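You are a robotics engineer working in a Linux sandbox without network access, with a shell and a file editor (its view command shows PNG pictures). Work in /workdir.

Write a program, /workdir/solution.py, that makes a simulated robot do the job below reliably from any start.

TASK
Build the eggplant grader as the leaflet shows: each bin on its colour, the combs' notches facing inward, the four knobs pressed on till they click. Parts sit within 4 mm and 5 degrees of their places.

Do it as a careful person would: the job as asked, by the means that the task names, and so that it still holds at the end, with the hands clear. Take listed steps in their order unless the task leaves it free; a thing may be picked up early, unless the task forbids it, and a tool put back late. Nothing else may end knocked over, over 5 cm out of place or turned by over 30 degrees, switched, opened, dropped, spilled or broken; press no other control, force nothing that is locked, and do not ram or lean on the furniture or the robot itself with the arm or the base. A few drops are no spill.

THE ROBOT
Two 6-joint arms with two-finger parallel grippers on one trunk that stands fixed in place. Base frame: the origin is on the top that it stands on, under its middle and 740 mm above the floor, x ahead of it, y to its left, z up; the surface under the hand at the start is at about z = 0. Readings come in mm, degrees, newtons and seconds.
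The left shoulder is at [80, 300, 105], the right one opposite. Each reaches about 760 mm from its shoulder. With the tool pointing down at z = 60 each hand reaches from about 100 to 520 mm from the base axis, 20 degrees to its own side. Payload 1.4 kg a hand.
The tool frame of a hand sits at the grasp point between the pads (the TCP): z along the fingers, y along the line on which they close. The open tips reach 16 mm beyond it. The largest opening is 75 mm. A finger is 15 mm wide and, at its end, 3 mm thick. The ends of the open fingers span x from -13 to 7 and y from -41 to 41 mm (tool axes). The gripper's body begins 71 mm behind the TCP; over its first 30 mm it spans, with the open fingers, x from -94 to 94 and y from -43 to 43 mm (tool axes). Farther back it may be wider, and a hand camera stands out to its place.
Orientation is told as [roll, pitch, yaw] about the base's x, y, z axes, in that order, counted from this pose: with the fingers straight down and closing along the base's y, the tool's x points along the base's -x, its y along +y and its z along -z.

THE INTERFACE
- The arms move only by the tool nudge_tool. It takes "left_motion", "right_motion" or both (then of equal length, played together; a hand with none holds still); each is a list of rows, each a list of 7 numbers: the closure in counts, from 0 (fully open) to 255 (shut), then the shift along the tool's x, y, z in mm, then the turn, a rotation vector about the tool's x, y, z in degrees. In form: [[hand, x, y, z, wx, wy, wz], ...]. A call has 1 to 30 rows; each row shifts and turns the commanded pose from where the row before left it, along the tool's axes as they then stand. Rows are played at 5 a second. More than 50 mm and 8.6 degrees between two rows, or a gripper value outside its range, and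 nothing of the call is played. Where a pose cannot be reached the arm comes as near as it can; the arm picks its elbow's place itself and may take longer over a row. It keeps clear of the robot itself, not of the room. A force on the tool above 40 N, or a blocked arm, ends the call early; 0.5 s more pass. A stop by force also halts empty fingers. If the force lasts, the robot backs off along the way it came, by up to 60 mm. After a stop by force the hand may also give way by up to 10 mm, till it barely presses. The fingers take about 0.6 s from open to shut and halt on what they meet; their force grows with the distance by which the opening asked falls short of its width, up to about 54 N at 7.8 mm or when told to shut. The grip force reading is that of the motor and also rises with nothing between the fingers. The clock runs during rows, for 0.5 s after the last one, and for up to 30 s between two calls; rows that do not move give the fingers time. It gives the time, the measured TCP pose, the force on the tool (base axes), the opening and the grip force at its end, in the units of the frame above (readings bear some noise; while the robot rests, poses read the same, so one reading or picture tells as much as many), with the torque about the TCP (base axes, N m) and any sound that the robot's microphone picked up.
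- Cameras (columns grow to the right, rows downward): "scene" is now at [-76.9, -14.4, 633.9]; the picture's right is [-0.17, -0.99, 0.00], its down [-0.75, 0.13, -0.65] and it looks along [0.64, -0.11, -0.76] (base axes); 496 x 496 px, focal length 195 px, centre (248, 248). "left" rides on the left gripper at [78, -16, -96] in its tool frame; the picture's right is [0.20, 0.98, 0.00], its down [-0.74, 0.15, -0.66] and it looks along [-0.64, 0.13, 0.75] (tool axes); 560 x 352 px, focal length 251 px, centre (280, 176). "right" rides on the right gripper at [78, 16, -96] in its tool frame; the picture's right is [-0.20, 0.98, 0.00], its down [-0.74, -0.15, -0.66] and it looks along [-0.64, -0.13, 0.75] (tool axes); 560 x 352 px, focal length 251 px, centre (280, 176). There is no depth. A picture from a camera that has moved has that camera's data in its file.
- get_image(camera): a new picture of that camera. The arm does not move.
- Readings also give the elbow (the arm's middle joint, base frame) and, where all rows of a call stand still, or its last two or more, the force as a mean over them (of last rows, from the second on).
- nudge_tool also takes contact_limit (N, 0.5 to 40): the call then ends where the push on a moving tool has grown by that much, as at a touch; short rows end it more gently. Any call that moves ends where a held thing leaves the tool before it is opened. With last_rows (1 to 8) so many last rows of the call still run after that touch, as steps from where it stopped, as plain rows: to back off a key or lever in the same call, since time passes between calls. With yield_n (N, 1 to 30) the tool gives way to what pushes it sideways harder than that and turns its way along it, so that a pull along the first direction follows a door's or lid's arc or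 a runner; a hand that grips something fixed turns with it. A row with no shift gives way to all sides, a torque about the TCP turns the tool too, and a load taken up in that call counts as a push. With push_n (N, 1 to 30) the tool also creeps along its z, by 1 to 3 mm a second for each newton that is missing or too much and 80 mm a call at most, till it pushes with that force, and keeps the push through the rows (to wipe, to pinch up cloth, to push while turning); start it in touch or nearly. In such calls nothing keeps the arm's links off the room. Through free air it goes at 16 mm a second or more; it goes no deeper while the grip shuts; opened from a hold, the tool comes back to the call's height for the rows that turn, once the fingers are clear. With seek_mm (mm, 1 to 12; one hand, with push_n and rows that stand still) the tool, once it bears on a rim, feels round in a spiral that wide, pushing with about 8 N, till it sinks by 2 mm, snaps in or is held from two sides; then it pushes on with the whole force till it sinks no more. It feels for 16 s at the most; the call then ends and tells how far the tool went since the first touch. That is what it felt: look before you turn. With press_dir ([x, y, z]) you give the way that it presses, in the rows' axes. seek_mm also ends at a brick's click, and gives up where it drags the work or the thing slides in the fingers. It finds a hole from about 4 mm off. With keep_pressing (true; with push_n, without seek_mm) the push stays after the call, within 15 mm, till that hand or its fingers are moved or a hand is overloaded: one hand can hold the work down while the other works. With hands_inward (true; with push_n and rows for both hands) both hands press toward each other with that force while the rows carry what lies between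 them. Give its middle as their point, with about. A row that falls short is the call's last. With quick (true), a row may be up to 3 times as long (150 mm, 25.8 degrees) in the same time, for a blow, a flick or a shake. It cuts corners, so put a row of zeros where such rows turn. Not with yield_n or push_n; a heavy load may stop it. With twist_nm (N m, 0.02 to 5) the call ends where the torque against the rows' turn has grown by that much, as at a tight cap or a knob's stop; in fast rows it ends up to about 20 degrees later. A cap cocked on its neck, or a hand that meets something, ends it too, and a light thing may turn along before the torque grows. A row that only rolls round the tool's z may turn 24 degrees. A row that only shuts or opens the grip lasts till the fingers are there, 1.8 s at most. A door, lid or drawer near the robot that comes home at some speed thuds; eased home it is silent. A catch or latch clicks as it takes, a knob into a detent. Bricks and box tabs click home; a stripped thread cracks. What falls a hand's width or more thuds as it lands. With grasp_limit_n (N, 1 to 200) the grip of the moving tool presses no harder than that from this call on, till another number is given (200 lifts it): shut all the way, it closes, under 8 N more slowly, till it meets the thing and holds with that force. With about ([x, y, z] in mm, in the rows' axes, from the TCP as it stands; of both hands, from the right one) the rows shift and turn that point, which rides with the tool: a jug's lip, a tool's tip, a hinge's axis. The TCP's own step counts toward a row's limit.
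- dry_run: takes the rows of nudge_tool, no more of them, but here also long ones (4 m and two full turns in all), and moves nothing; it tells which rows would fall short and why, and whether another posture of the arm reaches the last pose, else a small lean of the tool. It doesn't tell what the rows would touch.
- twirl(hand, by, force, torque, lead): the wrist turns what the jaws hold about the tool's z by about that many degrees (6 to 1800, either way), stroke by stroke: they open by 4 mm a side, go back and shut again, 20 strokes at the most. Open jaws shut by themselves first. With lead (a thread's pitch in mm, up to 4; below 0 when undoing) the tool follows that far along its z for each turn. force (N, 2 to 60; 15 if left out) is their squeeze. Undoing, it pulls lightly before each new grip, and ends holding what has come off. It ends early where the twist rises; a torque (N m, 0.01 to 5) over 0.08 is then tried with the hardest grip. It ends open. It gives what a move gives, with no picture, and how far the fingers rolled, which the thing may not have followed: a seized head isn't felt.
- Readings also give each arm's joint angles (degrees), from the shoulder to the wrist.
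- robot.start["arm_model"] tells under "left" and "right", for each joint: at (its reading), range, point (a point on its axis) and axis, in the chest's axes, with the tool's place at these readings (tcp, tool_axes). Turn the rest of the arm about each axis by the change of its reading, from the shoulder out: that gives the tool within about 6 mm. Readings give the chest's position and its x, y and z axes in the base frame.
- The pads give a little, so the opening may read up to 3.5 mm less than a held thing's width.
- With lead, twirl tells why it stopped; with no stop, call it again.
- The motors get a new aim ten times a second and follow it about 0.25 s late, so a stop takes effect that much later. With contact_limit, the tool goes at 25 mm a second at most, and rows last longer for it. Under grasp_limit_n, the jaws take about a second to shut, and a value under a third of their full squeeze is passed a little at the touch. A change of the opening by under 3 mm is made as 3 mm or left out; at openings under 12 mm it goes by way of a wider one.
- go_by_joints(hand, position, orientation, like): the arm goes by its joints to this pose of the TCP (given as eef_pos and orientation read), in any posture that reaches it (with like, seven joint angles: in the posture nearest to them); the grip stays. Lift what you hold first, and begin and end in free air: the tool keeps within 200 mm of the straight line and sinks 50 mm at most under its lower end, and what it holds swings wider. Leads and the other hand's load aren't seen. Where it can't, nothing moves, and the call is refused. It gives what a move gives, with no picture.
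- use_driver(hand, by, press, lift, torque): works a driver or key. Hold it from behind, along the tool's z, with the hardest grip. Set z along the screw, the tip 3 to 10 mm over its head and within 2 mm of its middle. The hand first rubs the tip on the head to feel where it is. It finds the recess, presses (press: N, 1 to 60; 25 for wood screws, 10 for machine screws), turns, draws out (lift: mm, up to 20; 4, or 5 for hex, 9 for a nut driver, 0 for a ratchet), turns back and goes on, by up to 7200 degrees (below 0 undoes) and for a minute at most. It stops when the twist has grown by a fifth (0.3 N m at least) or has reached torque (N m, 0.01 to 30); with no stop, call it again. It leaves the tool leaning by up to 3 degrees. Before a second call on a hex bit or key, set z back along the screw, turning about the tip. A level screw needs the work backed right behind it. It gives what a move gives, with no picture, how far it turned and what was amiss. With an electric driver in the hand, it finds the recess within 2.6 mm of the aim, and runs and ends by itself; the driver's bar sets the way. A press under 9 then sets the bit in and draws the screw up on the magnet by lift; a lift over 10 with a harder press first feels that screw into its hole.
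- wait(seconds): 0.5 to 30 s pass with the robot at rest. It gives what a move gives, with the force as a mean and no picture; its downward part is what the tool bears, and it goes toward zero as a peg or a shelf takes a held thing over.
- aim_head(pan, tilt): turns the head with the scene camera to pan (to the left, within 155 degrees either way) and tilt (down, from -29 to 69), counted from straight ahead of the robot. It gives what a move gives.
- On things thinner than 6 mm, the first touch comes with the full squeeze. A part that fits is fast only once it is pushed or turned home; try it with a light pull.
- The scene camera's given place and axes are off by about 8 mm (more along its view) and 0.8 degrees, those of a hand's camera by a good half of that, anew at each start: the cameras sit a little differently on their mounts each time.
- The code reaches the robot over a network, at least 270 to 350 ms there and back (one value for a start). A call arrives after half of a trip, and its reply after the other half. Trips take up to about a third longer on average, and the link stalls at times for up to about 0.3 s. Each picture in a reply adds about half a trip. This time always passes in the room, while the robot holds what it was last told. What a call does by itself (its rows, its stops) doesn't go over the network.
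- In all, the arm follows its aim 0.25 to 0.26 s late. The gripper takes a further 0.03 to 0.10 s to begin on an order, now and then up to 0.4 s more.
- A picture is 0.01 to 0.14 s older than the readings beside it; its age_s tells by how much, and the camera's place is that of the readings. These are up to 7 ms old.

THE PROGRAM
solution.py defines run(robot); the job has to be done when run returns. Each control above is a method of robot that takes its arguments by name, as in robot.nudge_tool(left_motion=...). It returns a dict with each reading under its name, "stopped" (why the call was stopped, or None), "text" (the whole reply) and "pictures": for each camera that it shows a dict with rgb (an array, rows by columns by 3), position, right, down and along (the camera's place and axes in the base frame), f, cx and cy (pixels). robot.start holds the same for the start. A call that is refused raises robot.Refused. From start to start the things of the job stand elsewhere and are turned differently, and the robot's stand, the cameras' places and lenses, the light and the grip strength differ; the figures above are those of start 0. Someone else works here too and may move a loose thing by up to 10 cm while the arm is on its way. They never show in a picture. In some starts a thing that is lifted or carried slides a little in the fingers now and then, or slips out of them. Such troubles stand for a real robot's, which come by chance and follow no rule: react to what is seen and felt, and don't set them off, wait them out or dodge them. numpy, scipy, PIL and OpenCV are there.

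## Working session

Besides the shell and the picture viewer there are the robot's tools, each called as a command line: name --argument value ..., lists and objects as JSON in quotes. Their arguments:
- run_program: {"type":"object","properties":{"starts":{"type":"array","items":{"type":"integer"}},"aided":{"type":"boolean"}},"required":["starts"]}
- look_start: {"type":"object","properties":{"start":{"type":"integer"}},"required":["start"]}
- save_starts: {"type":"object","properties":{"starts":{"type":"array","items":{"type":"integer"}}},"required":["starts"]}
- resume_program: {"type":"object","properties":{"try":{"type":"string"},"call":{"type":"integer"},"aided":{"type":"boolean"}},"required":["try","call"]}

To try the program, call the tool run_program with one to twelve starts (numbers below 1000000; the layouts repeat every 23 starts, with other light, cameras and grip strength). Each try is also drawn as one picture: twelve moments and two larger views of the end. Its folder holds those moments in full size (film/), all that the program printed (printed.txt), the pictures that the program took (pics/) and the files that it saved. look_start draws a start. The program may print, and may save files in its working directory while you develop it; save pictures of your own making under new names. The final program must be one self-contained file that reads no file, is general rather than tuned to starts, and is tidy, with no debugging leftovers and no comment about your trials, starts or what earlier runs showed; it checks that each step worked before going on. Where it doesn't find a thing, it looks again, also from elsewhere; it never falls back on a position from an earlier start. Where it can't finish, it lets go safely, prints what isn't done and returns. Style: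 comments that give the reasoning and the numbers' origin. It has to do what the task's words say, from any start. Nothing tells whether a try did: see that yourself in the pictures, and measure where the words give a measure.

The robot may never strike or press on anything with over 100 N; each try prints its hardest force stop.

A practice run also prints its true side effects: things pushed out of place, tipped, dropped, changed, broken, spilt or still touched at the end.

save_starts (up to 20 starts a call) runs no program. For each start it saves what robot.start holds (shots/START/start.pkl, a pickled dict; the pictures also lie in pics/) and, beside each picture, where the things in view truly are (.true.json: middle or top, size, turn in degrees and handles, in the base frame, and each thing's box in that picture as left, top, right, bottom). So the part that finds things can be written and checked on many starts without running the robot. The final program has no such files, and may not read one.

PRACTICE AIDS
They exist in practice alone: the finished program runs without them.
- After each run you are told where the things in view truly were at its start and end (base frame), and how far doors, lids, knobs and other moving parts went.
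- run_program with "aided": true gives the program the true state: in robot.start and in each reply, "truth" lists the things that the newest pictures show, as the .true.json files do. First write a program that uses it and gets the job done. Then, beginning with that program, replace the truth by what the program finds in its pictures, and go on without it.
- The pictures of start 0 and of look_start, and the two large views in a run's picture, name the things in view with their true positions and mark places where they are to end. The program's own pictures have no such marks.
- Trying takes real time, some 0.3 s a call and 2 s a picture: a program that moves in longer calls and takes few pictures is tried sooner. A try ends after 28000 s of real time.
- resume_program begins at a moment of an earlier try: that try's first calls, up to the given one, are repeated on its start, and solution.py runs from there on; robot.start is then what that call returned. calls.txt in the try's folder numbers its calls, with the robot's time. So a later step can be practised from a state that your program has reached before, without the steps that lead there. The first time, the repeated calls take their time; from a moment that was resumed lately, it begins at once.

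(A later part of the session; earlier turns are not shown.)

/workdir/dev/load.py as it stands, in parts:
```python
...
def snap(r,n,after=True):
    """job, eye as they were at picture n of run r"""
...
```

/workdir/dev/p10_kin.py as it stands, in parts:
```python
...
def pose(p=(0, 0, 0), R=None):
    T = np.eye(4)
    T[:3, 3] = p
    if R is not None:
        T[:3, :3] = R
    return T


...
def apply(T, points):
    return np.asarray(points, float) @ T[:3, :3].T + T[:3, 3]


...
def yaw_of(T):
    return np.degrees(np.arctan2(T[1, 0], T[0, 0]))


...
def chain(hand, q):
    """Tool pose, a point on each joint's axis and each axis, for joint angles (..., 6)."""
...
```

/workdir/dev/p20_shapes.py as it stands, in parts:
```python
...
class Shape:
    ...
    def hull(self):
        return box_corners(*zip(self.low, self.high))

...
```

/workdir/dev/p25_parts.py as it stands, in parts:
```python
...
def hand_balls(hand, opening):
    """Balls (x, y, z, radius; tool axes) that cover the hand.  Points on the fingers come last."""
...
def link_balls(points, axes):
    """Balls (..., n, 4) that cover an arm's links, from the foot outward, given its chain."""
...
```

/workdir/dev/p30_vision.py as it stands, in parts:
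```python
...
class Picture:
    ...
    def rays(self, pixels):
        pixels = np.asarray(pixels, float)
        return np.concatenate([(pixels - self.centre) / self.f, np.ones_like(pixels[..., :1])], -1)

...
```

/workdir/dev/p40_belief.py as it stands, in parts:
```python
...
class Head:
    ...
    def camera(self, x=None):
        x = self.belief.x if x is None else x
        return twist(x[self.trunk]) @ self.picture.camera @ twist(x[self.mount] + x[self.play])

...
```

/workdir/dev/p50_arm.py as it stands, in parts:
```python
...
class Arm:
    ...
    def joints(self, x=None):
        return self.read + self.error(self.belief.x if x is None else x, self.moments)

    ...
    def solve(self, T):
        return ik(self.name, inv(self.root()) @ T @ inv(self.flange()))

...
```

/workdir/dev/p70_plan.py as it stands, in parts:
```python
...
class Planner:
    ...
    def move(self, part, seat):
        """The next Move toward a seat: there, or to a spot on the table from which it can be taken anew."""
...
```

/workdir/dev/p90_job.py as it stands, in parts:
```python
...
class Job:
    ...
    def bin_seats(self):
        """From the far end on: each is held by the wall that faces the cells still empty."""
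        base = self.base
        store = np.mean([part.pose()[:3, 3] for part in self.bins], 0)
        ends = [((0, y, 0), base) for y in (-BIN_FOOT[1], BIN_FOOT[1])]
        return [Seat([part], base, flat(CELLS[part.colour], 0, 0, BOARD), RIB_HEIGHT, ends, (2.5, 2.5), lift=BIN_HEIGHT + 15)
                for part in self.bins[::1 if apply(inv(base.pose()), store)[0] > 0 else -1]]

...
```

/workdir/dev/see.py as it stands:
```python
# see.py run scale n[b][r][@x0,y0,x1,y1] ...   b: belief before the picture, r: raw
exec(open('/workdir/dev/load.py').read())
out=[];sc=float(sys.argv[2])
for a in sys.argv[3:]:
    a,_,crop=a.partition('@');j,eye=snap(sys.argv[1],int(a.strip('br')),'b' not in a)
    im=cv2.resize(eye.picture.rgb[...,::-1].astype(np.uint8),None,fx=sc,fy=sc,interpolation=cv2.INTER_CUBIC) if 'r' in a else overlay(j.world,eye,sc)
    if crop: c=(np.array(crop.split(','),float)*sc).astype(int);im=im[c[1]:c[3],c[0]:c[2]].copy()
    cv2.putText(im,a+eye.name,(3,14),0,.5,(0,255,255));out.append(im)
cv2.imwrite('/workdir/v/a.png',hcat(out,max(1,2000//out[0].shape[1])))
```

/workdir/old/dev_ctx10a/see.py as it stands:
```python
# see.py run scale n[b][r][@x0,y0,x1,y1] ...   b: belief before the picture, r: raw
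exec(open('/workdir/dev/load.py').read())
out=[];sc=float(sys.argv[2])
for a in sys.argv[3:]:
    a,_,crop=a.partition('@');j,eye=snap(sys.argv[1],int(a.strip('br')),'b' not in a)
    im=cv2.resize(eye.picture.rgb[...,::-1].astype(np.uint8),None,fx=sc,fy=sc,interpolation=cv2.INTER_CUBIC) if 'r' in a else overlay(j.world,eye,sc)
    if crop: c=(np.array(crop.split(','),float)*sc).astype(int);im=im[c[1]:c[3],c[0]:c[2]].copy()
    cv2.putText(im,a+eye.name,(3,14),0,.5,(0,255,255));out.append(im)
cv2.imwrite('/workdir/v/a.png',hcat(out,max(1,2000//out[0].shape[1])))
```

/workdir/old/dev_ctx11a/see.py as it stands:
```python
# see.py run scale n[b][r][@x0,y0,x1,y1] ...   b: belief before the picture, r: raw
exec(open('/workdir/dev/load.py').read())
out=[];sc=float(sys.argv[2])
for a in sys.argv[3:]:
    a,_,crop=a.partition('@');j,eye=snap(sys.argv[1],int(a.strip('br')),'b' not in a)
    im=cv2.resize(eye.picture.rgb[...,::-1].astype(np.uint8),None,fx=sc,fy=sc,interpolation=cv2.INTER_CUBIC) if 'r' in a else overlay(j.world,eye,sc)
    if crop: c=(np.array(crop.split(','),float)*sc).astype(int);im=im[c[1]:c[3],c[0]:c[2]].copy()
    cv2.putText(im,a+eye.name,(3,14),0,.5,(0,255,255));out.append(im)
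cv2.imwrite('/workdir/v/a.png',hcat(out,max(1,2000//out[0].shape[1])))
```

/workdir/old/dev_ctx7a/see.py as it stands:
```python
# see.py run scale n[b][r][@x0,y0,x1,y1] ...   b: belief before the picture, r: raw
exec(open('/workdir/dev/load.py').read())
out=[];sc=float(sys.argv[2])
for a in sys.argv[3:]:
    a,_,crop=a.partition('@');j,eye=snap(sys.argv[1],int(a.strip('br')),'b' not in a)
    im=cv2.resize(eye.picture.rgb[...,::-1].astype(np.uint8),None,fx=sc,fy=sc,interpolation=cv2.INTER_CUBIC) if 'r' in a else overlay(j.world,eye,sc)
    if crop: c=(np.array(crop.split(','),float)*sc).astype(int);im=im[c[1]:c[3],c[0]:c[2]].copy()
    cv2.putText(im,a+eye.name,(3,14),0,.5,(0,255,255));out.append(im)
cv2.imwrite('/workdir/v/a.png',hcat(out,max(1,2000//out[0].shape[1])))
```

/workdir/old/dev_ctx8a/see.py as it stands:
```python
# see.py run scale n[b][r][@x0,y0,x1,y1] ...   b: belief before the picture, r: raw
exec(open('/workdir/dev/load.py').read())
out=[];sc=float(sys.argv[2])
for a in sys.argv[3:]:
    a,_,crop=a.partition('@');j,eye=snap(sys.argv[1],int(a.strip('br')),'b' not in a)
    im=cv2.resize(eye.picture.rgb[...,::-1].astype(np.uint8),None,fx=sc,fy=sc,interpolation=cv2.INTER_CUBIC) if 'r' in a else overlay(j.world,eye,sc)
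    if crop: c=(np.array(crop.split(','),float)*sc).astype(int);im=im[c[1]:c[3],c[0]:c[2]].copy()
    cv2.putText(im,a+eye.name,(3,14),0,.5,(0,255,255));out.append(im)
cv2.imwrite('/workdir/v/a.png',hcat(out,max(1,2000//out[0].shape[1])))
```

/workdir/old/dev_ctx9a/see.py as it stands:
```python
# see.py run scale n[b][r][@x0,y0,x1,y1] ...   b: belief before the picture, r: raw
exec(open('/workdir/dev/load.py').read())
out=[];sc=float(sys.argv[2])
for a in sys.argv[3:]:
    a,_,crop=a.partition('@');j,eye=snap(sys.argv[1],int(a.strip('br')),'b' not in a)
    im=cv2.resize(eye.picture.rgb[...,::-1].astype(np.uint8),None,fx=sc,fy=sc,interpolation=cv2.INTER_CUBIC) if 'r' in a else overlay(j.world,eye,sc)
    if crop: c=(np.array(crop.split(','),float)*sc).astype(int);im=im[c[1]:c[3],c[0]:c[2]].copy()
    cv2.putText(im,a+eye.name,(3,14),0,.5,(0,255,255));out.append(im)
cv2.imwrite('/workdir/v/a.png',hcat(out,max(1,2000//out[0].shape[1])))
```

```bash
cd /workdir; cat dev/p80_survey.py dev/p90_job.py
```

```text
# ---------------------------------------------------------------------------
# Getting about, and finding out where everything is
# ---------------------------------------------------------------------------

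def parked(arm, outward):
    """The rest pose, swung outward by so many degrees."""
    return np.r_[outward * np.sign(ARM_AXIS[arm.name][1]), REST[1:]]


class Scout:
    """Moves the arms through free air and looks for things."""

    def __init__(self, world, planner):
        self.world, self.planner = world, planner
        self.swings = cycle((65, -25, 30))

    def floor(self):
        """Height up to which things may stand that are not yet found, or that someone has moved."""
        return max([35.0] + [t.shape.high[2] + 10 for t in self.world.things if not t.found()])

    def travel(self, arm, goal):
        for _ in range(4):
            corners = self.planner.route(arm, goal, self.floor()) or self._with_room(arm, goal)
            if not corners and not self._get_clear(arm):
                raise Mishap(f"no free way for the {arm.name} arm")
            if corners and arm.run_through(corners):
                return
        raise Mishap(f"the {arm.name} arm is blocked")

    def _get_clear(self, arm):
        """Draw the hand back or up from a spot that is too tight to set out from.  False if that would not help."""
        tools = np.array([raised(backed(arm.pose(), back), up) for up in (0, 30) for back in (0, 30)])
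        q = arm.solve(tools)
        room = np.minimum(self.planner.clearance(arm, np.nan_to_num(q)), TRAVEL_GAP)
        best = np.where(joint_room(q) > 1, room - [0, 2, 2, 4], -99).argmax()
        return best > 0 and arm.go(tools[best], step=6, free=False)

    def _with_room(self, arm, goal):
        """The route to a goal after the other arm has made way, or None."""
        other, route = self.world.other(arm), partial(self.planner.route, floor=self.floor())
        for outward in () if other.held else (0, 35, 55, 70):
            with other.imagined_at(parked(other, outward)):
                corners = route(arm, goal)
            aside = corners and route(other, parked(other, outward))
            if aside and other.run_through(aside):
                return corners
        return None

    def rest(self, arm):
        if np.abs(arm.joints() - REST)[1:].max() > 4 and not self.visit(arm, [parked(arm, a) for a in (0, 35, 70)]):
            raise Mishap(f"the {arm.name} arm cannot be drawn in")

    def swing(self, outward):
        """Swing both arms outward at rest, where they are too high up to meet anything."""
        for arm in self.world.arms:
            self.rest(arm)
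        for arm in self.world.arms:
            arm.run_through([parked(arm, outward)])

    def visit(self, arm, views):
        """Go to the first of these views that there is a way to; false if there is none."""
        for q in views[:4]:
            with suppress(Mishap):
                self.travel(arm, q)
                return True
        return False

    def find_missing(self, eye, least):
        """Search the eye's picture for all that is not yet found; true if nothing is missing then."""
        world = self.world
        for thing in world.things:
            if not thing.parent and not thing.found():
                world.find(eye, thing, least=least)
        return len(world.known()) == len(world.things)

    def overview(self, least):
        """Look over the table with the scene camera, with the arms swung this way and that."""
        for _ in range(3):
            self.swing(next(self.swings))
            self.world.look(self.world.head)
            if self.find_missing(self.world.head, least):
                break
        self.swing(0)

    def tune(self, arm, base):
        """Learn how the camera sits on the hand, and from looks at the base how the arm errs."""
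        world, planner = self.world, self.planner
        for opening in (FULL_OPENING, 15, 45):
            arm.open_to(opening)
            world.sight_fingers(arm)
        good = 0
        for _ in range(6):
            # At first the hand may be some centimetres from where it is read.
            target, floor = base.pose()[:3, 3], max(self.floor(), 110 if good else 150)
            if good:
                views = planner.views(arm, target, (300, 420), floor=floor)
                views = views[np.argsort(-np.linalg.norm(views[:8] - arm.joints(), axis=1))]
            else:
                views = planner.best_views(arm, [target], (300, 420), base, [((0, 0, 0), None)], floor=floor)
            if self.visit(arm, views):
                world.snap(arm)
                good += world.align(arm, base) > GOOD_SHARE
            if good == 3:
                return self.rest(arm)
        raise Mishap(f"the {arm.name} hand's camera does not show the base")

    def nearest_first(self, point):
        return sorted(self.world.arms, key=lambda arm: np.linalg.norm(ARM_AXIS[arm.name] - point))

    def look_at(self, point, thing=None, unlike=(), floor=60):
        """Take a picture of a point on the table, or a thing there, from close by.  Gives the arm used."""
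        floor = max(self.floor(), floor)
        for arm in self.nearest_first(point):
            self.rest(self.world.other(arm))
            if thing:
                ends = [(end, None) for end in (thing.shape.low, thing.shape.high)]
                views = self.planner.best_views(arm, [point], (200, 340), thing, ends, unlike=unlike, floor=floor)
            else:
                views = sorted(self.planner.views(arm, point, (200, 340), unlike, floor=floor)[:12],
                               key=lambda q: np.linalg.norm((fk(arm.name, q) @ arm.lens())[:2, 3] - point[:2]))
            if self.visit(arm, views):
                self.world.look(arm)
                return arm
        return None

    def confirm(self, thing):
        """Check from close by what was found from afar; forget it if it is not there."""
        world = self.world
        for _ in range(2):
            family = world.family(thing)
            main = family[len(family) // 2]
            arm = self.look_at(main.middle(), main)
            if not arm:
                continue
            for other in world.known():
                if not other.parent and not other.confirmed:
                    other.confirmed = world.verify(arm, other)
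            self.find_missing(arm, 0.7)
            if thing.confirmed:
                return
        thing.forget()
        world.decoys.append((thing.name, thing.last_pose[:2, 3]))

    def locate(self, part):
        """Find a part within some 200 mm of where it was lost, however it lies.  False if it is not there.

        The best guess so far is looked at from ever other sides, till two pictures in a row leave it unchanged.
        """
        world, shape, last = self.world, part.shape, part.last_pose
        faces = rot("z", yaw_of(last)) @ part.faces          # no fall turns a comb's pockets round
        centre = apply(last, shape.middle()) * [1, 1, 0]
        spots = cycle([centre] * 3 + list(ring(centre, 140, 5)))
        angle = np.degrees(5 / np.linalg.norm(shape.high - shape.low))
        world.at_work, glimpses, proofs = [], [], 0
        for count in range(16):
            guess, spot = (part.pose(), part.middle()) if part.found() else (last, next(spots))
            eye = self.look_at(spot, part.found() and part, [g.camera[:3, 3] for g in glimpses[-2:]], floor=100)
            guessed, seen = part.found(), part.seen
            part.forget()
            glimpses = glimpses[-4:] + [Glimpse(world, eye, shape)] if eye else glimpses[1:]
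            if not eye or len(glimpses) < 2:
                continue
            centres = world.random.choice([centre, spot], 30000) + 45 * world.random.standard_t(3, (30000, 3))
            T, score = best_pose(glimpses, shape, faces, np.r_[[guess] * 20, lying(shape, faces, centres, world.random)], world.random)
            unchanged = guessed and gap(T, guess)[0] < 5
            proofs = (proofs + 1) * (unchanged and seen)
            if score > UNSEEN_MARK + 0.07 and (seen or not unchanged):
                part.put(None, T, spread(2, 1.5, min(angle, 2), angle))
            if proofs > 1 and score > max(0.55 - 0.03 * count, 0.3):      # a plain view scores 0.5 and more
                world.study(eye)
                part.confirmed = part.fallen = True
                return True
        part.forget()
        return False

    def find_again(self, thing):
        """Look for a thing that seems to be gone: once more at its place, then around it, then everywhere."""
        if thing.found():
            self.world.at_work = [thing]
            self.look_at(thing.middle(), thing)
            if not thing.missed:
                return
        if thing.root().missed:
            thing = thing.root()
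        for _ in range(2):
            thing.forget()
            if isinstance(thing, Part) and self.locate(thing):
                return
            self.overview(0.6)
            self.survey()
            if not isinstance(thing, Part):        # the survey takes everything to stand upright on the table
                return

    def survey(self):
        """Find everything that is not yet found, and confirm it.  The longer that takes, the less will do."""
        world = self.world
        spots = [np.array([x, y, 0.0]) for y in (-480, 330, -220, 60) for x in (200, 480)]
        searches = 0
        for _ in range(5 * len(spots) + len(world.things)):
            doubtful = [t for t in world.known() if not t.parent and not t.confirmed]
            if doubtful:
                self.confirm(doubtful[0])
                continue
            if len(world.known()) == len(world.things):
                return
            searches += 1
            least = max(0.66 - 0.015 * searches, 0.5)
            if searches % 5 == 0:
                self.overview(least)
            else:
                spots = spots[1:] + spots[:1]
                arm = self.look_at(spots[-1])
                if arm:
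                    self.find_missing(arm, least)
        raise Mishap("not found: " + ", ".join(t.name for t in world.things if not t.found()))


# ---------------------------------------------------------------------------
# The job
# ---------------------------------------------------------------------------

class Job:
    def __init__(self, robot):
        self.world = world = World(robot)
        self.planner = Planner(world)
        self.scout = Scout(world, self.planner)
        self.fitter = Fitter(world, self.planner, self.scout)

        # Big things come first: what is found is masked in the search for the rest.
        self.leaflet = world.add(Thing, "leaflet", leaflet_shape(), grain=6, period=360)
        self.base = world.add(Thing, "base", base_shape(), grain=6, period=360)
        self.base.give = spread(0.6, 0, 0, 0.2)
        grips = bin_grips(bin_shape("red"))
        self.bins = [world.add(Part, f"{colour} bin", bin_shape(colour), grips, colour, grain=5) for colour in CELLS]
        holder = world.add(Thing, "comb holder", holder_shape(), period=360)
        self.combs = []
        for colour, T in (("green", flat(-27, 0, 0, HOLDER_FLOOR)), ("white", flat(27, 0, 180, HOLDER_FLOOR))):
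            shape = comb_shape(colour)
            self.combs.append(world.add(Part, f"{colour} comb", shape, comb_grips(shape, colour), colour))
            self.combs[-1].put(holder, T, [0.8, 2, 0.2, 0.2, 0.3, 0.4])
            self.combs[-1].give = np.array([0.4, 0.4, 0.05, 0.05, 1.2, 0.2])       # it rocks in its slot
        rack = world.add(Thing, "rod rest", rack_shape(), grain=3, period=360)
        grips = rod_grips(rod_shape())
        self.rods = [world.add(Part, "rod", rod_shape(), grips, grain=3) for _ in RACK_SLOTS]
        for rod, x in zip(self.rods, RACK_SLOTS):
            rod.put(rack, pose((x, 0, RACK_HEIGHT)), [0.4, 1, 0.2, 0.1, 0.1, 0.2])
        grips = keeper_grips(keeper_shape())       # shadows look like a keeper bar, so it needs more proof
        self.keepers = [world.add(Part, "keeper bar", keeper_shape(), grips, topples=[90], grain=3.5, proof=0.76)
                        for _ in range(2)]
        grips = knob_grips(knob_shape())
        self.knobs = [world.add(Part, "knob", knob_shape(), grips, topples=[90, 180], grain=2.5, period=1)
                      for _ in range(4)]
        self.seats = set()                         # those of the steps begun so far

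    def prepare(self):
        world, scout = self.world, self.scout
        for arm in world.arms:             # straight up and back from the table
            arm.run_through([REST])
        scout.overview(0.65)
        for thing in (self.leaflet, self.base):
            if not thing.found():
                raise Mishap(f"the {thing.name} is not to be seen")
            thing.confirmed = True
        for arm in world.arms:
            scout.tune(arm, self.base)
        world.look(world.head)
        scout.survey()

    @contextmanager
    def imagined_built(self):
        """For as long as this lasts, believe that all but the knobs is in its place."""
        saved, seated = self.world.save(), []
        for seat in self.bin_seats() + self.comb_seats() + self.rod_seats() + self.keeper_seats():
            seated.append(next(part for part in seat.parts if part not in seated))
            seated[-1].put(seat.parent, seat.relative(), np.zeros(6))
        try:
            yield
        finally:
            self.world.restore(saved)

    def bring_forward(self, knob):
        """Put a knob aside while that is easy, if the grader would wall it in later."""
        planner, seats = self.planner, self.knob_seats()

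        def handy(T, enough):
            return enough(move and move.cost < 4 for move in (planner.direct(knob, T, seat) for seat in seats))

        spots = sorted(planner.free_spots(knob, 150), key=partial(planner.ease, knob, knob.pose()))
        with self.imagined_built():
            spot = not handy(knob.pose(), any) and next((spot for spot in spots if handy(spot.pose(), all)), None)
        if spot:
            self.fill([spot])

    def build(self):
        """The leaflet's steps.  The bins are looked over again before the rods shut them in."""
        for knob in self.knobs:
            self.bring_forward(knob)
        bins = self.bin_seats()
        for seats in (bins, bins + self.comb_seats(), self.rod_seats(), self.keeper_seats(), self.knob_seats()):
            self.seats.update(seats)
            for _ in range(3):
                self.fill(seats)
                self.fitter.inspect(seats)
                if all(seat.part for seat in seats):
                    break
            else:
                self.fill(seats)

    def fill(self, seats):
        """Fill the empty seats, and deal with whatever goes wrong on the way."""
        for _ in range(12 + 3 * len(seats)):
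            if all(seat.part for seat in seats):
                return
            try:
                self.fitter.free_hands()
                for thing in self.world.things:
                    if thing.anchor is None:
                        self.scout.find_again(thing)
                self.fitter.install(*self.next_step(seats))
            except Mishap as mishap:
                print(f"{mishap}; trying anew")
        if not all(seat.part for seat in seats):
            raise Mishap("too many tries have failed")

    def next_step(self, seats):
        """The first empty seat and its part; but of parts that are all alike, a fallen one or else the easiest."""
        empty = [seat for seat in seats if not seat.part]
        empty = [seat for seat in empty if seat.parts == empty[0].parts]
        parts = [part for part in empty[0].parts if part not in [seat.part for seat in seats]]
        ease = np.array([[self.planner.ease(part, part.pose(), seat) for seat in empty] for part in parts]).clip(0, 20)
        rows, columns = linear_sum_assignment(ease)
        delay = np.array([12 * len(part.failures) - 40 * (part.fallen and None not in part.failures) for part in parts])
        k = (ease[rows, columns] + delay[rows]).argmin()
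        return parts[rows[k]], empty[columns[k]]

    def leave(self):
        """End with the hands empty and drawn in, whatever has gone before."""
        for _ in range(3):
            with suppress(Mishap):
                self.fitter.free_hands()
        for arm in self.world.arms:
            with suppress(Mishap):
                if arm.held:
                    self.fitter.lower_and_let_go(arm)
                self.scout.rest(arm)

    def left_over(self):
        seated = [seat.part for seat in self.seats if seat.part and seat.part.found() and seat.holds(seat.part.pose())]
        return [part.name for part in self.world.things if isinstance(part, Part) and part not in seated]

    def bin_seats(self):
        """From the far end on: each is held by the wall that faces the cells still empty."""
        base = self.base
        store = np.mean([part.pose()[:3, 3] for part in self.bins], 0)
        ends = [((0, y, 0), base) for y in (-BIN_FOOT[1], BIN_FOOT[1])]
        return [Seat([part], base, flat(CELLS[part.colour], 0, 0, BOARD), RIB_HEIGHT, ends, (2.5, 2.5), lift=BIN_HEIGHT + 15)
                for part in self.bins[::1 if apply(inv(base.pose()), store)[0] > 0 else -1]]

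    def comb_seats(self):
        ends = [((0, y, 0), self.base) for y in (-90, 90)]
        return [Seat([part], self.base, flat(side * SLOT, 0, 90 + 90 * side, BOARD), RAIL_TOP - BOARD, ends, (1.0, 3.0), 2.5)
                for part, side in zip(self.combs, (-1, 1))]

    def rod_seats(self):
        return [RodSeat(self.rods, self.base, self.combs, number) for number in range(4)]

    def keeper_seats(self):
        return [Seat(self.keepers, comb, pose(COMB_TOP[comb.colour] * UP), PIN_LENGTH, [((0, y, 0), comb) for y in (-PIN, PIN)])
                for comb in self.combs]

    def knob_seats(self):
        return [Seat(self.knobs, comb, pose((0, y, COMB_TOP[comb.colour] + KEEPER_HEIGHT)), PIN_LENGTH - KEEPER_HEIGHT,
                     [((0, 0, 0), comb)], clicks=True) for comb in self.combs for y in (-PIN, PIN)]


def run(robot):
    job = Job(robot)
    try:
        job.prepare()
        job.build()
    except Mishap as mishap:
        print(f"giving up: {mishap}")
    job.leave()
    print("not built in: " + ", ".join(job.left_over()) if job.left_over() else "the grader is built")
```

```bash
cd /workdir; cat dev/p85_fitter.py
```

```text
# ---------------------------------------------------------------------------
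# Picking a part up and putting it into its seat
# ---------------------------------------------------------------------------

HELD_BACK = 3.0              # mm: a hand that stays so far above its aim has set its part on a rim


class Fitter:
    def __init__(self, world, planner, scout):
        self.world, self.planner, self.scout = world, planner, scout

    def install(self, part, seat):
        """Bring a part to its seat, or else a step nearer to it."""
        move = None
        try:
            for thing in [taker.root() for taker in seat.takers()[:1]] + [part]:
                if thing.missed:
                    self.scout.find_again(thing)
            move = self.planner.move(part, seat)
            if not move:
                part.forget()                      # it may not even be what it was taken for
                raise Mishap(f"no way to take the {part.name} to its place")
            if self.pick(part, move):
                self.put(part, move.arm, move.seat)
        except Mishap:
            part.failures.append(move)
            raise

    def inspect(self, seats, votes=None):
        """Look the seats over till the pictures agree, and empty those whose part is not in place.

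        votes: what earlier pictures told of each.  Where a click was heard, that tells it better than any.
        """
        def undecided(seat):
            return abs(sum(votes[seat])) < (2 if -1 in votes[seat] else 1)

        votes = {seat: (votes or {}).get(seat, []) for seat in seats if not seat.clicks}
        self.world.at_work = [seat.parent.root() for seat in seats[:1]]
        for seat in list(votes) * 3:
            eye = undecided(seat) and self.scout.look_at(apply(seat.pose(), seat.part.shape.hull()).mean(0), seat.part)
            for other in filter(undecided, votes) if eye else ():
                votes[other].append(self.world.verdict(eye, other.part, other))
        for seat in votes:
            if sum(votes[seat]) < 0:
                print(f"the {seat.part.name} is not in its place")
                seat.part.forget()
                seat.part = None
            else:
                seat.part.missed = False

    def free_hands(self):
        """Put down on the table what a hand still holds, or note that it is gone."""
        for arm in self.world.arms:
            part = arm.held
            if part and arm.gripping():
                arm.lift = part.grips.weight
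                arm.go(self.planner.way_out(arm, arm.pose(), 25), step=5, free=False)
                spot = self.planner.put_down_spot(arm)
                if not spot:
                    raise Mishap(f"no room to put the {part.name} down")
                self.put(part, arm, spot)
                part.forget()                      # it may not be the way up that it is believed to be
            elif part:
                part.forget()
                arm.held, arm.lift = None, 0.0
                arm.open_to(part.grips.wide)
                arm.go(self.planner.way_out(arm, arm.pose(), 25), free=False)

    def lower_and_let_go(self, arm):
        """The last resort for a held part: straight down till it touches something."""
        part = arm.held
        height = apply(part.pose(), part.shape.hull())[:, 2].min()
        arm.go(raised(arm.pose(), -height), step=5, free=False, contact_limit=6)
        arm.held, arm.lift = None, 0.0
        arm.open_to(part.grips.wide)
        arm.go(backed(arm.pose()), step=6, free=False)

    def pick(self, part, move):
        """Take a part and lift it.  False if it turned out to lie elsewhere."""
        world, scout, arm, grips = self.world, self.scout, move.arm, part.grips
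        world.at_work = [part]
        scout.rest(world.other(arm))
        arm.open_to(grips.wide)
        planned = part.pose()
        scout.travel(arm, arm.solve(backed(planned @ move.grasp)))
        for back in (22, 8):
            world.look(arm)
            shift, angle = gap(part.pose(), planned)
            if part.missed or shift > 12 or angle > 6 and part.period > 1:
                arm.go(backed(planned @ move.grasp), step=6, free=False)
                return False
            there = arm.go(backed(part.pose() @ move.grasp, back), step=6)
            if not there:
                break
        if not there or arm.settle(part.pose() @ move.grasp, 1.0) > 4:
            arm.go(backed(arm.pose()), step=6, free=False)
            raise Mishap(f"the hand does not get to the {part.name}")
        arm.open_to(0)
        if not max(grips.width - 5, 0.8) < arm.width < grips.width + 2:
            arm.open_to(grips.wide)
            part.forget()
            arm.go(backed(arm.pose()), step=6)
            raise Mishap(f"the fingers missed the {part.name}")
        self._take_hold(arm, part, move)
        arm.lift = grips.weight
        arm.go(self.planner.way_out(arm, arm.pose(), 30), step=6, free=False)
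        world.look(arm)
        return True

    def _take_hold(self, arm, part, move):
        """Believe that the part goes with the hand, squared up between the pads."""
        part.attach(arm, inv(move.alike))
        arm.held, arm.held_width, grasp, part.fallen = part, arm.width, move.alike @ move.grasp, False
        part.loosen([0.5, 3, 0.5, 2, 0.7, 2])

        def off(x):
            T = part.relative(x) @ grasp
            return np.r_[apply(T, PINCH * UP)[1] / 0.3, T[[0, 2], 1] / np.radians(0.7)]

        self.world.belief.require(off, part.block)

    def _tool_for(self, part, seat, miss):
        return seat.missed_by(miss) @ inv(part.relative())

    def _post_watcher(self, arm, part, seat, unlike=()):
        """Bring the other hand's camera to where it best shows what the arm's own cannot.  False if that fails."""
        watcher = self.world.other(arm)
        now, sunk = arm.joints(), seat.stages()[0].sunk
        home = self._tool_for(part, seat, 0 * sunk)
        busy = [arm.balls()]
        for T in (home, backed(home)):
            with arm.imagined_at(np.where(np.isnan(arm.solve(T)), now, arm.solve(T))):
                busy.append(arm.balls())
        ends = apply(seat.pose(), seat.points()) + (seat.depth if len(seat.ends) == 1 else 0) * UP
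        size = np.ptp(ends, axis=0).max()
        watcher.open_to(15)
        with arm.imagined_at(arm.solve(self._tool_for(part, seat, sunk + 3 * UP))):
            views = self.planner.best_views(watcher, [ends.mean(0), ends[0], ends[-1]], (135 + 0.2 * size, 260 + 0.4 * size),
                                            part, seat.ends, arm, unlike, others=np.concatenate(busy))
        return self.scout.visit(watcher, views)

    def put(self, part, arm, seat):
        world = self.world
        world.at_work = [part] + seat.takers()
        clicks = world.clicks
        for _ in range(2):
            eyes = self._approach(part, arm, seat)
            if self._insert(part, arm, seat, eyes[0]) and self._seat(part, arm, seat):
                break
            arm.go(self.planner.way_out(arm, arm.pose(), seat.depth + 15), step=5, free=False)
            part.loosen(2 * SLIP)
        else:
            raise Mishap(f"the {part.name} does not go into its place")
        if seat.clicks and world.clicks == clicks:
            self._press(part, arm, seat)
        self._let_go(part, arm, seat)
        for eye in eyes[::-1]:
            world.look(eye)
        votes = [world.verdict(eye, part, seat) for eye in eyes if seat.parent and not seat.clicks]
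        arm.go(self.planner.way_out(arm, arm.pose(), 0), free=False)
        seat.part = part
        if seat.parent:
            self.inspect([seat], {seat: votes})

    def _approach(self, part, arm, seat):
        """Bring the part close over its seat.  Gives the cameras that watch it, the better one first."""
        world = self.world
        above = self._tool_for(part, seat, seat.stages()[0].hover[:1] * [0, 0, 1])
        self.scout.travel(arm, arm.solve(self.planner.way_out(arm, above, 16)))
        world.look(arm)
        eyes = [arm]
        if not seat.roomy and self._post_watcher(arm, part, seat):
            eyes.insert(0, world.other(arm))
            blur = self.planner.blur(eyes[0], part, seat.ends)[:, 0, 0]
            seat.ends = [seat.ends[k] for k in np.argsort(blur)]      # the end that shows better goes in first
            world.look(eyes[0])
        arm.go(self._tool_for(part, seat, seat.stages()[0].hover + 6 * UP), step=5)
        for eye in eyes[::-1]:
            world.look(eye)
        return eyes

    def _insert(self, part, arm, seat, eye):
        """Get each end of the part into its opening; false if that fails.

        The wrist is too soft to slide a part about on a rim, so one that lands there is lifted and aimed anew.
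        """
        stages = seat.stages()
        hunts = [Hunt(stage.window) for stage in stages]
        end = 0
        for _ in range(9):
            stage, aside = stages[end], np.zeros((len(seat.ends), 3))
            aside[end:, :2] = hunts[end].aim()
            if end and seat.slide:
                arm.go(self._tool_for(part, seat, stage.hover + aside), step=2.5, free=False)
            else:
                self._hover(part, arm, seat, end, stage.hover + aside, eye)
            held_back = self._sink(part, arm, seat, end, stage.sunk + aside)
            self.world.look(eye)
            if part.missed:
                return False
            done = min(seat.ends_in(part.pose()), end if held_back else 2)
            if done == len(seat.ends) or not seat.parent:
                return True
            done = min(done, len(stages) - 1)
            if done == end:
                hunts[end].failed((seat.miss(part.pose()) - stage.hover)[end, :2])
                # One camera tells little along its line of sight, so it is moved when the misses add up.
                if hunts[end].misses % 3 == 0 and not seat.roomy and self._post_watcher(arm, part, seat, eye.camera()[:3, 3]):
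                    eye, hunts[end] = self.world.other(arm), Hunt(stage.window)
                    self.world.look(eye)
            end = done
        return False

    def _sink(self, part, arm, seat, end, miss):
        """Lower one end into its opening.  True if it is felt to rest on a pin's tip, which tells its height.

        The arm gives about 1 mm to the newton, so these few millimetres press only lightly.
        """
        def above_tip(x):
            return (part.pose(x) @ np.r_[seat.points()[end], 1] - seat.parent.pose(x) @ top)[2:3] / 0.6

        aim = self._tool_for(part, seat, miss)
        arm.go(aim, step=2.5, free=False)
        self._touched(part, seat)
        if seat.roomy or seat.slide or arm.pose()[2, 3] - aim[2, 3] < HELD_BACK:
            return False
        top = seat.relative() @ np.r_[seat.points()[end] + seat.depth * UP, 1]
        if abs(seat.miss(part.pose())[end, 2] - seat.depth) < 4.5:
            arm.shake()
            self.world.belief.require(above_tip, uses(part, seat.parent))
        return True

    def _hover(self, part, arm, seat, end, miss, eye):
        """Hold one end right over its opening.  Friction stops the joints a little differently each time."""
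        looked = False
        for count in range(14):
            off = (seat.miss(part.pose()) - miss)[end]
            if max(np.hypot(*off[:2] / seat.window), abs(off[2]) / 3) > 0.4 + 0.03 * count:
                arm.go(self._tool_for(part, seat, miss), step=4)
                looked = False
            elif looked or not seat.parent:
                return
            else:
                self.world.look(eye)
                looked = True

    def _touched(self, part, seat):
        part.loosen(PIVOT)
        for taker in seat.takers():
            taker.loosen(taker.give)

    def _seat(self, part, arm, seat):
        """Lower the part all the way, in the middle of its play.  False if the hand stays too high for that.

        An end on a rim would keep the part's middle up by half the depth, however it turns in the fingers.
        """
        arm.go(self._tool_for(part, seat, np.zeros((1, 3))), step=3, free=False)
        if np.abs(seat.miss(part.pose())).max() > 1.5:
            arm.go(self._tool_for(part, seat, 2.5 * UP[None]), step=3)
        arm.lift = 0.0
        arm.go(self._tool_for(part, seat, np.zeros((1, 3))), step=3, free=False)
        if seat.miss(part.pose())[:, 2].mean() < max(0.38 * seat.depth, 3.8) or not seat.parent:
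            return True
        arm.lift = part.grips.weight
        return False

    def _press(self, part, arm, seat):
        """Press ever harder till it clicks.  Friction takes a sixth, so the last step stays under the stop at 40 N."""
        clicks, home = self.world.clicks, self._tool_for(part, seat, np.zeros((1, 3)))
        for force in (16, 22, 28, 34, 39, 43):
            arm.lift = -force
            if not arm.go(home, free=False) or self.world.clicks > clicks:
                break
        arm.lift = 0.0
        arm.go(home, free=False)
        if self.world.clicks == clicks:
            raise Mishap(f"the {part.name} does not click")

    def _let_go(self, part, arm, seat):
        arm.held = None
        arm.open_to(part.grips.loose)
        self._touched(part, seat)
        part.attach(seat.parent)
        part.loosen(spread(1.0, 1.5, 2.0, 0.5))          # it settles as the fingers open
        part.rests_at(seat.relative(), seat.window[0])
        if seat.falls:
            part.forget()
        arm.go(backed(arm.pose(), 30), step=6)
```

```bash
cd /workdir; ./kl.sh 30 77 108 30; cat kl.sh lg.sh; ls runs/030_start77 | head; ls runs/030_start77/film
```

```text
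[110 p36] INSTALL red bin [304.3 -595.1 -0.1] -> [301.2 -136.4 11.8]
[110 p36] move right cost 0.0 direct lean 8 grasp [-26.4 0. 30.] lean 8
[117 p38] CALL nudge_tool stopped in row 3 (right hand): the arm was blocked; the commanded pose is now the measured one the right
[118 p38] held width 2.0 [-0.5 -0.3 3.6 -0. -0.1 0.2]
[136 p44] INSTALL blue bin [489.3 -472.5 0.] -> [300. -197.1 11.7]
[136 p44] move right cost 2.0 direct lean 8 grasp [0. 73.8 30.] lean 8
[140 p45] INSTALL blue bin [489.3 -472.6 0.] -> [300.1 -196.7 11.8]
[147 p48] guess 0.54 [62 49] [456.2 -512.2 19.8] yaw 71 up [-0.1 0. 10.]
[149 p49] guess 0.58 [63 48 63] [456. -512.1 20.1] yaw 71 up [0. 0. 10.]
[152 p50] guess 0.58 [61 49 64 59] [456. -512.3 20.] yaw 71 up [0. -0. 10.]
[152 p50] LOCATED blue bin TRUE [401. 162. 20.] z[0.0, 40.0] tilt 0
[152 p50] move right cost 2.0 direct lean 8 grasp [0. 73.8 30.] lean 8
[160 p52] held width 2.0 [0.3 0.3 0. -0. -0.1 0.]
[182 p60] INSTALL green comb [277.9 180.2 8.1] -> [304.6 33.9 12.]
[182 p60] move left cost 0.2 direct lean 15 grasp [0. 0. 84.2] lean 15
[191 p62] held width 15.8 [-0.6 0.2 -0.7 -0.1 0. 0.]
[215 p72] INSTALL white comb [284.8 127.2 7.9] -> [298.2 -244.4 11.7]
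[215 p72] move right cost 0.6 direct lean 30 grasp [0. 10. 59.6] lean 30
[227 p74] held width 15.6 [0.1 0.6 -0.2 -0.3 -0.1 0.1]
[262 p86] AGAINST right orange bin TRUE [-30. 0. 32.] z[12.0, 52.0] tilt 0
[268 p89] INSTALL rod [457.8 214.7 17.8] -> [319.9 -105.4 97.4]
[268 p89] move left cost 0.3 direct lean 23 grasp [0. 0. 0.] lean 20
[277 p91] held width 8.8 [-0.1 0.6 0.2 -0.1 0.1 -0.]
[303 p101] INSTALL rod [520.1 213.6 17.6] -> [239. -104.3 97.4]
[303 p101] move left cost 2.3 direct lean 18 grasp [0. 0. 0.] lean 22
[313 p103] held width 8.8 [-0.4 0.2 -1.4 -0. 0.1 0.]
[340 p114] INSTALL rod [550.4 212.8 17.4] -> [279.7 -104.8 97.5]
[340 p114] move left cost 0.5 direct lean 30 grasp [0. 0. 0.] lean 20
[352 p116] held width 8.8 [0.1 -0.1 1.2 0. -0. 0.1]
[377 p126] INSTALL rod [488.2 214.1 17.8] -> [361. -107.5 97.4]
#!/bin/bash
# kl.sh RUN START from-call lines : outline of the log
awk -F'[][ ]' -v c=$3 '$2>=c' /workdir/runs/$(printf %03d $1)_start$2/log.txt | grep -E "INSTALL|MISHAP|DROP|LOCATED|AGAINST|CALL| move |guess|held width${5:+|$5}" | sed -E 's/ +/ /g; s/\[ /[/g; s/ \]/]/g; s/ [0-9]+s\]/]/; s/ \| est-true.*//' | cut -c1-130 | head -$4
#!/bin/bash
# lg.sh run from-pattern [max lines] : compact log
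f=$(ls -d /workdir/runs/$(printf %03d ${1%%_*})_start${2})/log.txt; shift; shift
sed -n "/${1:-.}/,\$p" $f | grep -Ev "${3:-look|route}" | sed -E 's/ +/ /g; s/\[ /[/g; s/ \]/]/g; s/ [0-9]+s\]/]/; s/True //' | cut -c1-${4:-150} | head -${2:-100}
after_058.pkl
after_084.pkl
after_110.pkl
after_136.pkl
after_140.pkl
after_179.pkl
after_215.pkl
after_258.pkl
after_303.pkl
after_340.pkl
00_0s.png
01_48s.png
02_100s.png
03_168s.png
04_264s.png
05_417s.png
06_654s.png
07_810s.png
08_998s.png
09_1254s.png
10_1555s.png
11_1916s.png
```

```bash
cd /workdir; grep -n "def link_balls" -A22 dev/p25_parts.py; grep -n "def hand_balls" -A30 dev/p25_parts.py; grep -n "stand" dev/p25_parts.py dev/p60_world.py
```

```text
53:def link_balls(points, axes):
54-    """Balls (..., n, 4) that cover an arm's links, from the foot outward, given its chain."""
55-    foot, shoulder, elbow, wrist, cross = np.moveaxis(points, -2, 0)[:5]
56-    bulge = np.cross(unit(wrist - elbow), axes[..., 2, :])      # the forearm is cranked to this side
57-    motor = -axes[..., 4, :]           # the motor of joint 5 stands out along its axis
58-    balls = [(foot + 35 * UP, 48), (foot + 100 * UP, 52)]
59-    balls += [(shoulder + s * (elbow - shoulder), r) for s, r in ((0.2, 38), (0.4, 36), (0.6, 38), (0.8, 44), (1, 52))]
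60-    balls += [(elbow + s * (wrist - elbow) + h * bulge, r) for s, h, r in
61-              ((0.08, 45, 54), (0.25, 48, 50), (0.4, 38, 38), (0.55, 28, 36), (0.7, 19, 36), (0.85, 10, 40), (1, 0, 44))]
62-    balls += [((cross + wrist) / 2, 38), (cross, 38), (cross + 68 * motor, 42), ((cross + wrist) / 2 + 50 * motor, 38)]
63-    return np.stack([np.concatenate([p, np.full_like(p[..., :1], r)], -1) for p, r in balls], -2)
64-
65-
66-def stand_shape():
67-    """The head's pole, which leans back, and the plates that the arms stand on."""
68-    shape = Shape()
69-    shape.box((-35, 65), (-50, 50), (0, 30), "robot")
70-    shape.solid(np.r_[box_corners((-20, 45), (-32, 32), [30]), box_corners((-200, -130), (-32, 32), [450])], "robot")
71-    for x, y, _ in ARM_AXIS.values():
72-        shape.box((x - 40, x + 40), (y - 104, y + 104), (0, 10), "robot")
73-    return shape
74-
75-
33:def hand_balls(hand, opening):
34-    """Balls (x, y, z, radius; tool axes) that cover the hand.  Points on the fingers come last."""
35-    side = 1 if hand == "right" else -1
36-    balls = [(88, 16 * side, -108, 27), (55, 12 * side, -112, 14), (30, 9 * side, -112, 14),
37-             (5, 6 * side, -112, 14), (-44, 0, -112, 36), (-44, 0, -148, 36), (-84, 0, -102, 22)]
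38-    balls += [(x, y, -75, 26) for x in (-76, -44, -12) for y in (-24, 24)]
39-    balls += [(x, k * (opening / 2 + out), -60, 15) for x, out in ((-5, 12), (-40, 8), (-80, 2)) for k in (-1, 1)]
40-    # The fin's edges as (x, outward from the pad, z): closely dotted where it goes between parts
41-    lower = [(7, 7.5, -12), (6.5, 2.8, TIP), (-6, 2, TIP), (-32, 3, -12), (-15, 6, -12)]
42-    inner = [(7, 1, -12), (6.5, 0, TIP), (-6, 0, TIP), (-32, 1, -12)]
43-    upper = [(7, 12, -22), (7, 23, -50), (-40, 13, -42), (-94, 6, -40), (-60, 4, -28), (-40, 3, -18)]
44-    fin = np.r_[dotted(lower, 5), dotted(inner, 6), dotted(upper, 14)]
45-    for k in (-1, 1):
46-        balls += [(x, k * (opening / 2 + out), z, 0) for x, out, z in fin]
47-    return np.array(balls, float)
48-
49-
50-LINK_BALLS = 18              # how many balls link_balls gives; the first 7 reach up to the elbow
51-
52-
53-def link_balls(points, axes):
54-    """Balls (..., n, 4) that cover an arm's links, from the foot outward, given its chain."""
55-    foot, shoulder, elbow, wrist, cross = np.moveaxis(points, -2, 0)[:5]
56-    bulge = np.cross(unit(wrist - elbow), axes[..., 2, :])      # the forearm is cranked to this side
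57-    motor = -axes[..., 4, :]           # the motor of joint 5 stands out along its axis
58-    balls = [(foot + 35 * UP, 48), (foot + 100 * UP, 52)]
59-    balls += [(shoulder + s * (elbow - shoulder), r) for s, r in ((0.2, 38), (0.4, 36), (0.6, 38), (0.8, 44), (1, 52))]
60-    balls += [(elbow + s * (wrist - elbow) + h * bulge, r) for s, h, r in
61-              ((0.08, 45, 54), (0.25, 48, 50), (0.4, 38, 38), (0.55, 28, 36), (0.7, 19, 36), (0.85, 10, 40), (1, 0, 44))]
62-    balls += [((cross + wrist) / 2, 38), (cross, 38), (cross + 68 * motor, 42), ((cross + wrist) / 2 + 50 * motor, 38)]
63-    return np.stack([np.concatenate([p, np.full_like(p[..., :1], r)], -1) for p, r in balls], -2)
dev/p25_parts.py:57:    motor = -axes[..., 4, :]           # the motor of joint 5 stands out along its axis
dev/p25_parts.py:66:def stand_shape():
dev/p25_parts.py:67:    """The head's pole, which leans back, and the plates that the arms stand on."""
dev/p25_parts.py:153:    # The white comb's sides can be as grey as the table; only its top stands out.
dev/p60_world.py:25:        self.stand = stand_shape()
dev/p60_world.py:60:        return [t.shape for t in self.known()] + [gripper_shape(arm.opening()) for arm in self.arms] + [self.stand]
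```

```bash
cd /workdir; grep -n "^\[11[0-9] " runs/030_start77/log.txt | cut -c1-420; sed -n 108,122p runs/030_start77/calls.txt | cut -c1-250; python3 dev/see.py 30_77 0.9 36 37 38 39
```

```text
134:[110 p36 258s]     go right True err [ 0.3  0.  -0.2 -0.   0.  -0. ] F [ 0.4  0.4 -0.6] w 13.3
135:[110 p36 258s]  SITS [True]
136:[110 p36 258s] INSTALL red bin [ 304.3 -595.1   -0.1] -> [ 301.2 -136.4   11.8]
137:[110 p36 259s]  move right cost 0.0 direct lean 8 grasp [-26.4   0.   30. ] lean 8
138:[111 p36 260s]   route right 1 [ 269.4 -586.2   87.9]
139:[113 p37 264s]          TRUE [-30.   0.  32.] z[12.0, 52.0] tilt 0 | est-true [-0.5  0.6  0.1] z 12.1 52.1
140:[113 p37 264s]   look right redbin knob 
141:[114 p37 265s]     go right True err [ 0.5  0.2  0.2 -0.2 -0.2  0. ] F [-0.4  0.  -0.3] w 24.1
142:[115 p38 266s]          TRUE [-30.   0.  32.] z[12.0, 52.0] tilt 0 | est-true [-0.5  0.6  0.1] z 12.1 52.1
143:[115 p38 266s]   look right redbin knob 
144:[116 p38 267s]     go right True err [-1.  -0.6 -0.6  0.   0.   0.1] F [0.1 0.2 0.1] w 24.1
145:[117 p38 268s] CALL nudge_tool stopped in row 3 (right hand): the arm was blocked; the commanded pose is now the measured one the right forearm leant on something, up to 11 N | stops so far: 1 | stopped in row 3 (right hand): the arm was blocked; the commanded pose is now the measured one
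146:[117 p38 268s]     go right False err [0.3 1.2 3.4 0.1 0.1 0.2] F [ 0.  -0.2  0.9] w 24.1
147:[118 p38 269s]   held width 2.0 [-0.5 -0.3  3.6 -0.  -0.1  0.2]
148:[119 p38 272s]     go right True err [-0.2  2.7 -1.3  0.8  0.5  0. ] F [-0.8  0.8 -0.6] w 2.0
108 285.6 s nudge_tool
109 286.0 s get_image
110 288.6 s nudge_tool
111 290.4 s nudge_tool
112 297.4 s nudge_tool
113 297.8 s get_image
114 300.4 s nudge_tool
115 300.8 s get_image
116 303.0 s nudge_tool
117 304.3 s nudge_tool
118 306.1 s nudge_tool
119 308.6 s nudge_tool
120 309.0 s get_image
121 310.4 s go_by_joints
122 316.9 s nudge_tool
```

View /workdir/v/a.png

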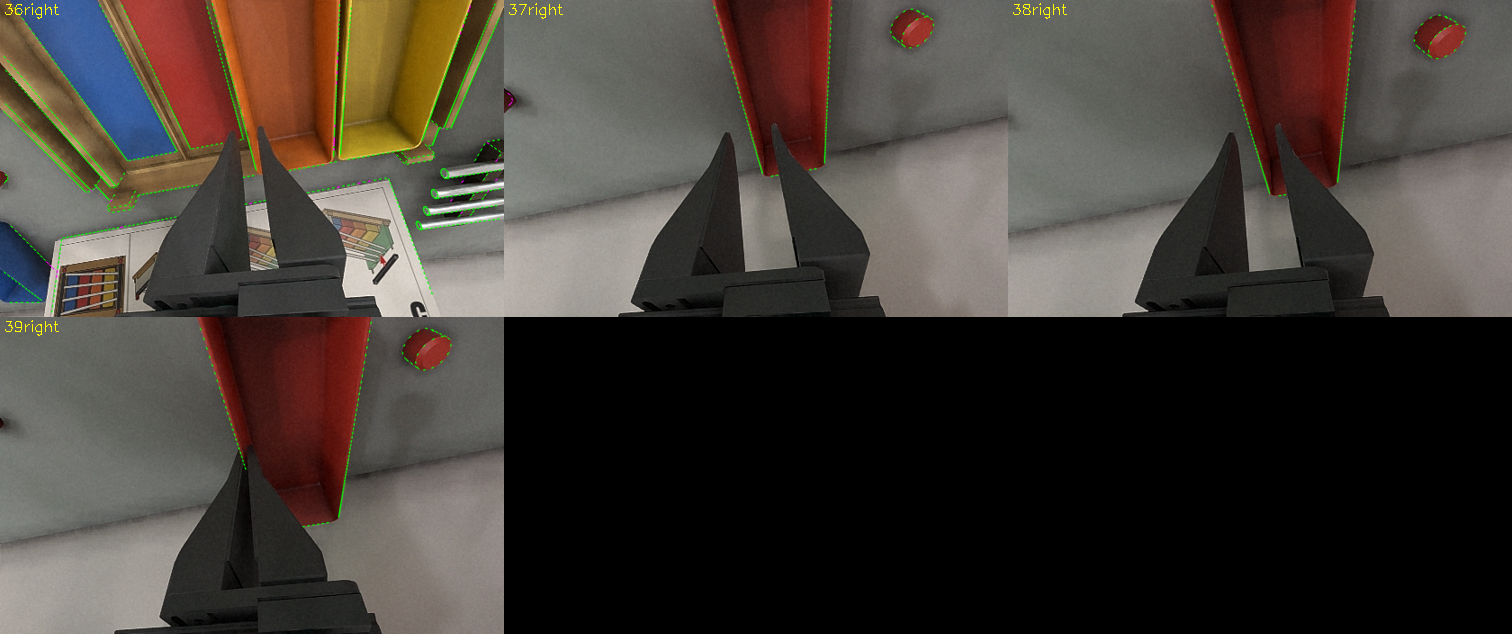

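```bash
cd /workdir; cat dev/load.py | head -60; cat dev/see.py | head -40
```

```text
import glob,pickle,json,sys,time
for f in sorted(glob.glob('/workdir/dev/p[0-9]*.py')): exec(compile(open(f).read(),f,'exec'))
OFFLINE=True;exec(open('/workdir/dev/debug.py').read())
np.set_printoptions(precision=2,suppress=True,linewidth=190)
class Fake:
    class Refused(Exception): pass
    def __init__(s,n): s.start=pickle.load(open(f'/workdir/shots/{n}/start.pkl','rb'))
def truth(n):
    out={}
    for c in ('scene','left','right'):
        for t in json.load(open(f'/workdir/shots/{n}/pics/000_{c}.true.json'))['things']: out[t['name'],tuple(t['centre'])]=t
    return list(out.values())
def run_dir(r): return glob.glob('/workdir/runs/%03d_start%s'%(int(str(r).split('_')[0]),str(r).split('_')[1] if '_' in str(r) else '*'))[0] if not str(r).startswith('/') else r
_J={}
def snap(r,n,after=True):
    """job, eye as they were at picture n of run r"""
    d=run_dir(r);s=pickle.load(open(d+'/snap/%03d.pkl'%n,'rb'))
    if 'j' not in _J: _J['j']=Job(Fake(0))
    j=_J['j'];w=j.world
    f=d+'/snap/%03d_after.pkl'%n
    st=pickle.load(open(f,'rb')) if after and os.path.exists(f) else s['state']
    eye=w.head if s['eye']=='scene' else w.arms[HANDS.index(s['eye'])];eye.picture=Picture(s['pic']);set_state(w,st)
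    return j,eye
# see.py run scale n[b][r][@x0,y0,x1,y1] ...   b: belief before the picture, r: raw
exec(open('/workdir/dev/load.py').read())
out=[];sc=float(sys.argv[2])
for a in sys.argv[3:]:
    a,_,crop=a.partition('@');j,eye=snap(sys.argv[1],int(a.strip('br')),'b' not in a)
    im=cv2.resize(eye.picture.rgb[...,::-1].astype(np.uint8),None,fx=sc,fy=sc,interpolation=cv2.INTER_CUBIC) if 'r' in a else overlay(j.world,eye,sc)
    if crop: c=(np.array(crop.split(','),float)*sc).astype(int);im=im[c[1]:c[3],c[0]:c[2]].copy()
    cv2.putText(im,a+eye.name,(3,14),0,.5,(0,255,255));out.append(im)
cv2.imwrite('/workdir/v/a.png',hcat(out,max(1,2000//out[0].shape[1])))
```

```bash
cd /workdir; cat > dev/t_wall.py <<'E'
exec(open('/workdir/dev/load.py').read())
j,eye=snap('30_77',38);w=j.world;arm=eye
C=eye.camera()
def ground(px):
    r=eye.picture.rays(np.array([px],float))[0]@C[:3,:3].T
    return C[:3,3]-r*C[2,3]/r[2]
for px in ((0,251),(560,135)): print(ground(px))
part=j.bins[2];print(apply(part.pose(),part.shape.hull()).min(0), part.pose()[:3,3], yaw_of(part.pose()))
print(arm.joints(),arm.pose()[:3,3])
m=j.planner.move(part,j.bin_seats()[2] if j.bin_seats()[2].parts[0] is part else j.bin_seats()[1])
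q=arm.solve(part.pose()@m.grasp);print(q)
print(link_balls(*arm.chain(q)[1:]))
h=hand_balls('right',24);c=apply(arm.chain(q)[0],h[:,:3]);print((c[:,1]-h[:,3]).min())
print(j.planner.area)
E
OMP_NUM_THREADS=1 python3 dev/t_wall.py
```

```text
[ -61.39 -678.13    0.  ]
[ 492.18 -688.98    0.  ]
[ 270.95 -672.22   -0.14] [ 304.29 -595.03   -0.13] -4.03882038508926
[-56.54  20.82  92.48  59.51  93.32  37.29] [ 279.19 -589.17   61.16]
[-56.97  22.42  95.45  55.22  93.32  36.94]
[[  68.69 -300.01   29.9    48.  ]
 [  68.69 -300.01   94.9    52.  ]
 [  89.2  -333.99  148.83   38.  ]
 [  99.75 -350.98  197.7    36.  ]
 [ 110.29 -367.96  246.57   38.  ]
 [ 120.83 -384.95  295.43   44.  ]
 [ 131.37 -401.94  344.3    52.  ]
 [ 147.68 -427.63  383.12   54.  ]
 [ 170.81 -463.09  375.7    50.  ]
 [ 189.65 -491.77  356.88   38.  ]
 [ 208.49 -520.45  338.06   36.  ]
 [ 227.45 -549.34  320.22   36.  ]
 [ 246.41 -578.22  302.37   40.  ]
 [ 265.25 -606.9   283.55   44.  ]
 [ 268.01 -610.55  246.83   38.  ]
 [ 270.76 -614.21  210.12   38.  ]
 [ 307.48 -670.82  218.5    42.  ]
 [ 295.01 -652.18  253.     38.  ]]
-684.8615953876672
[array([-330.  , -737.22]), array([640., 480.])]
```

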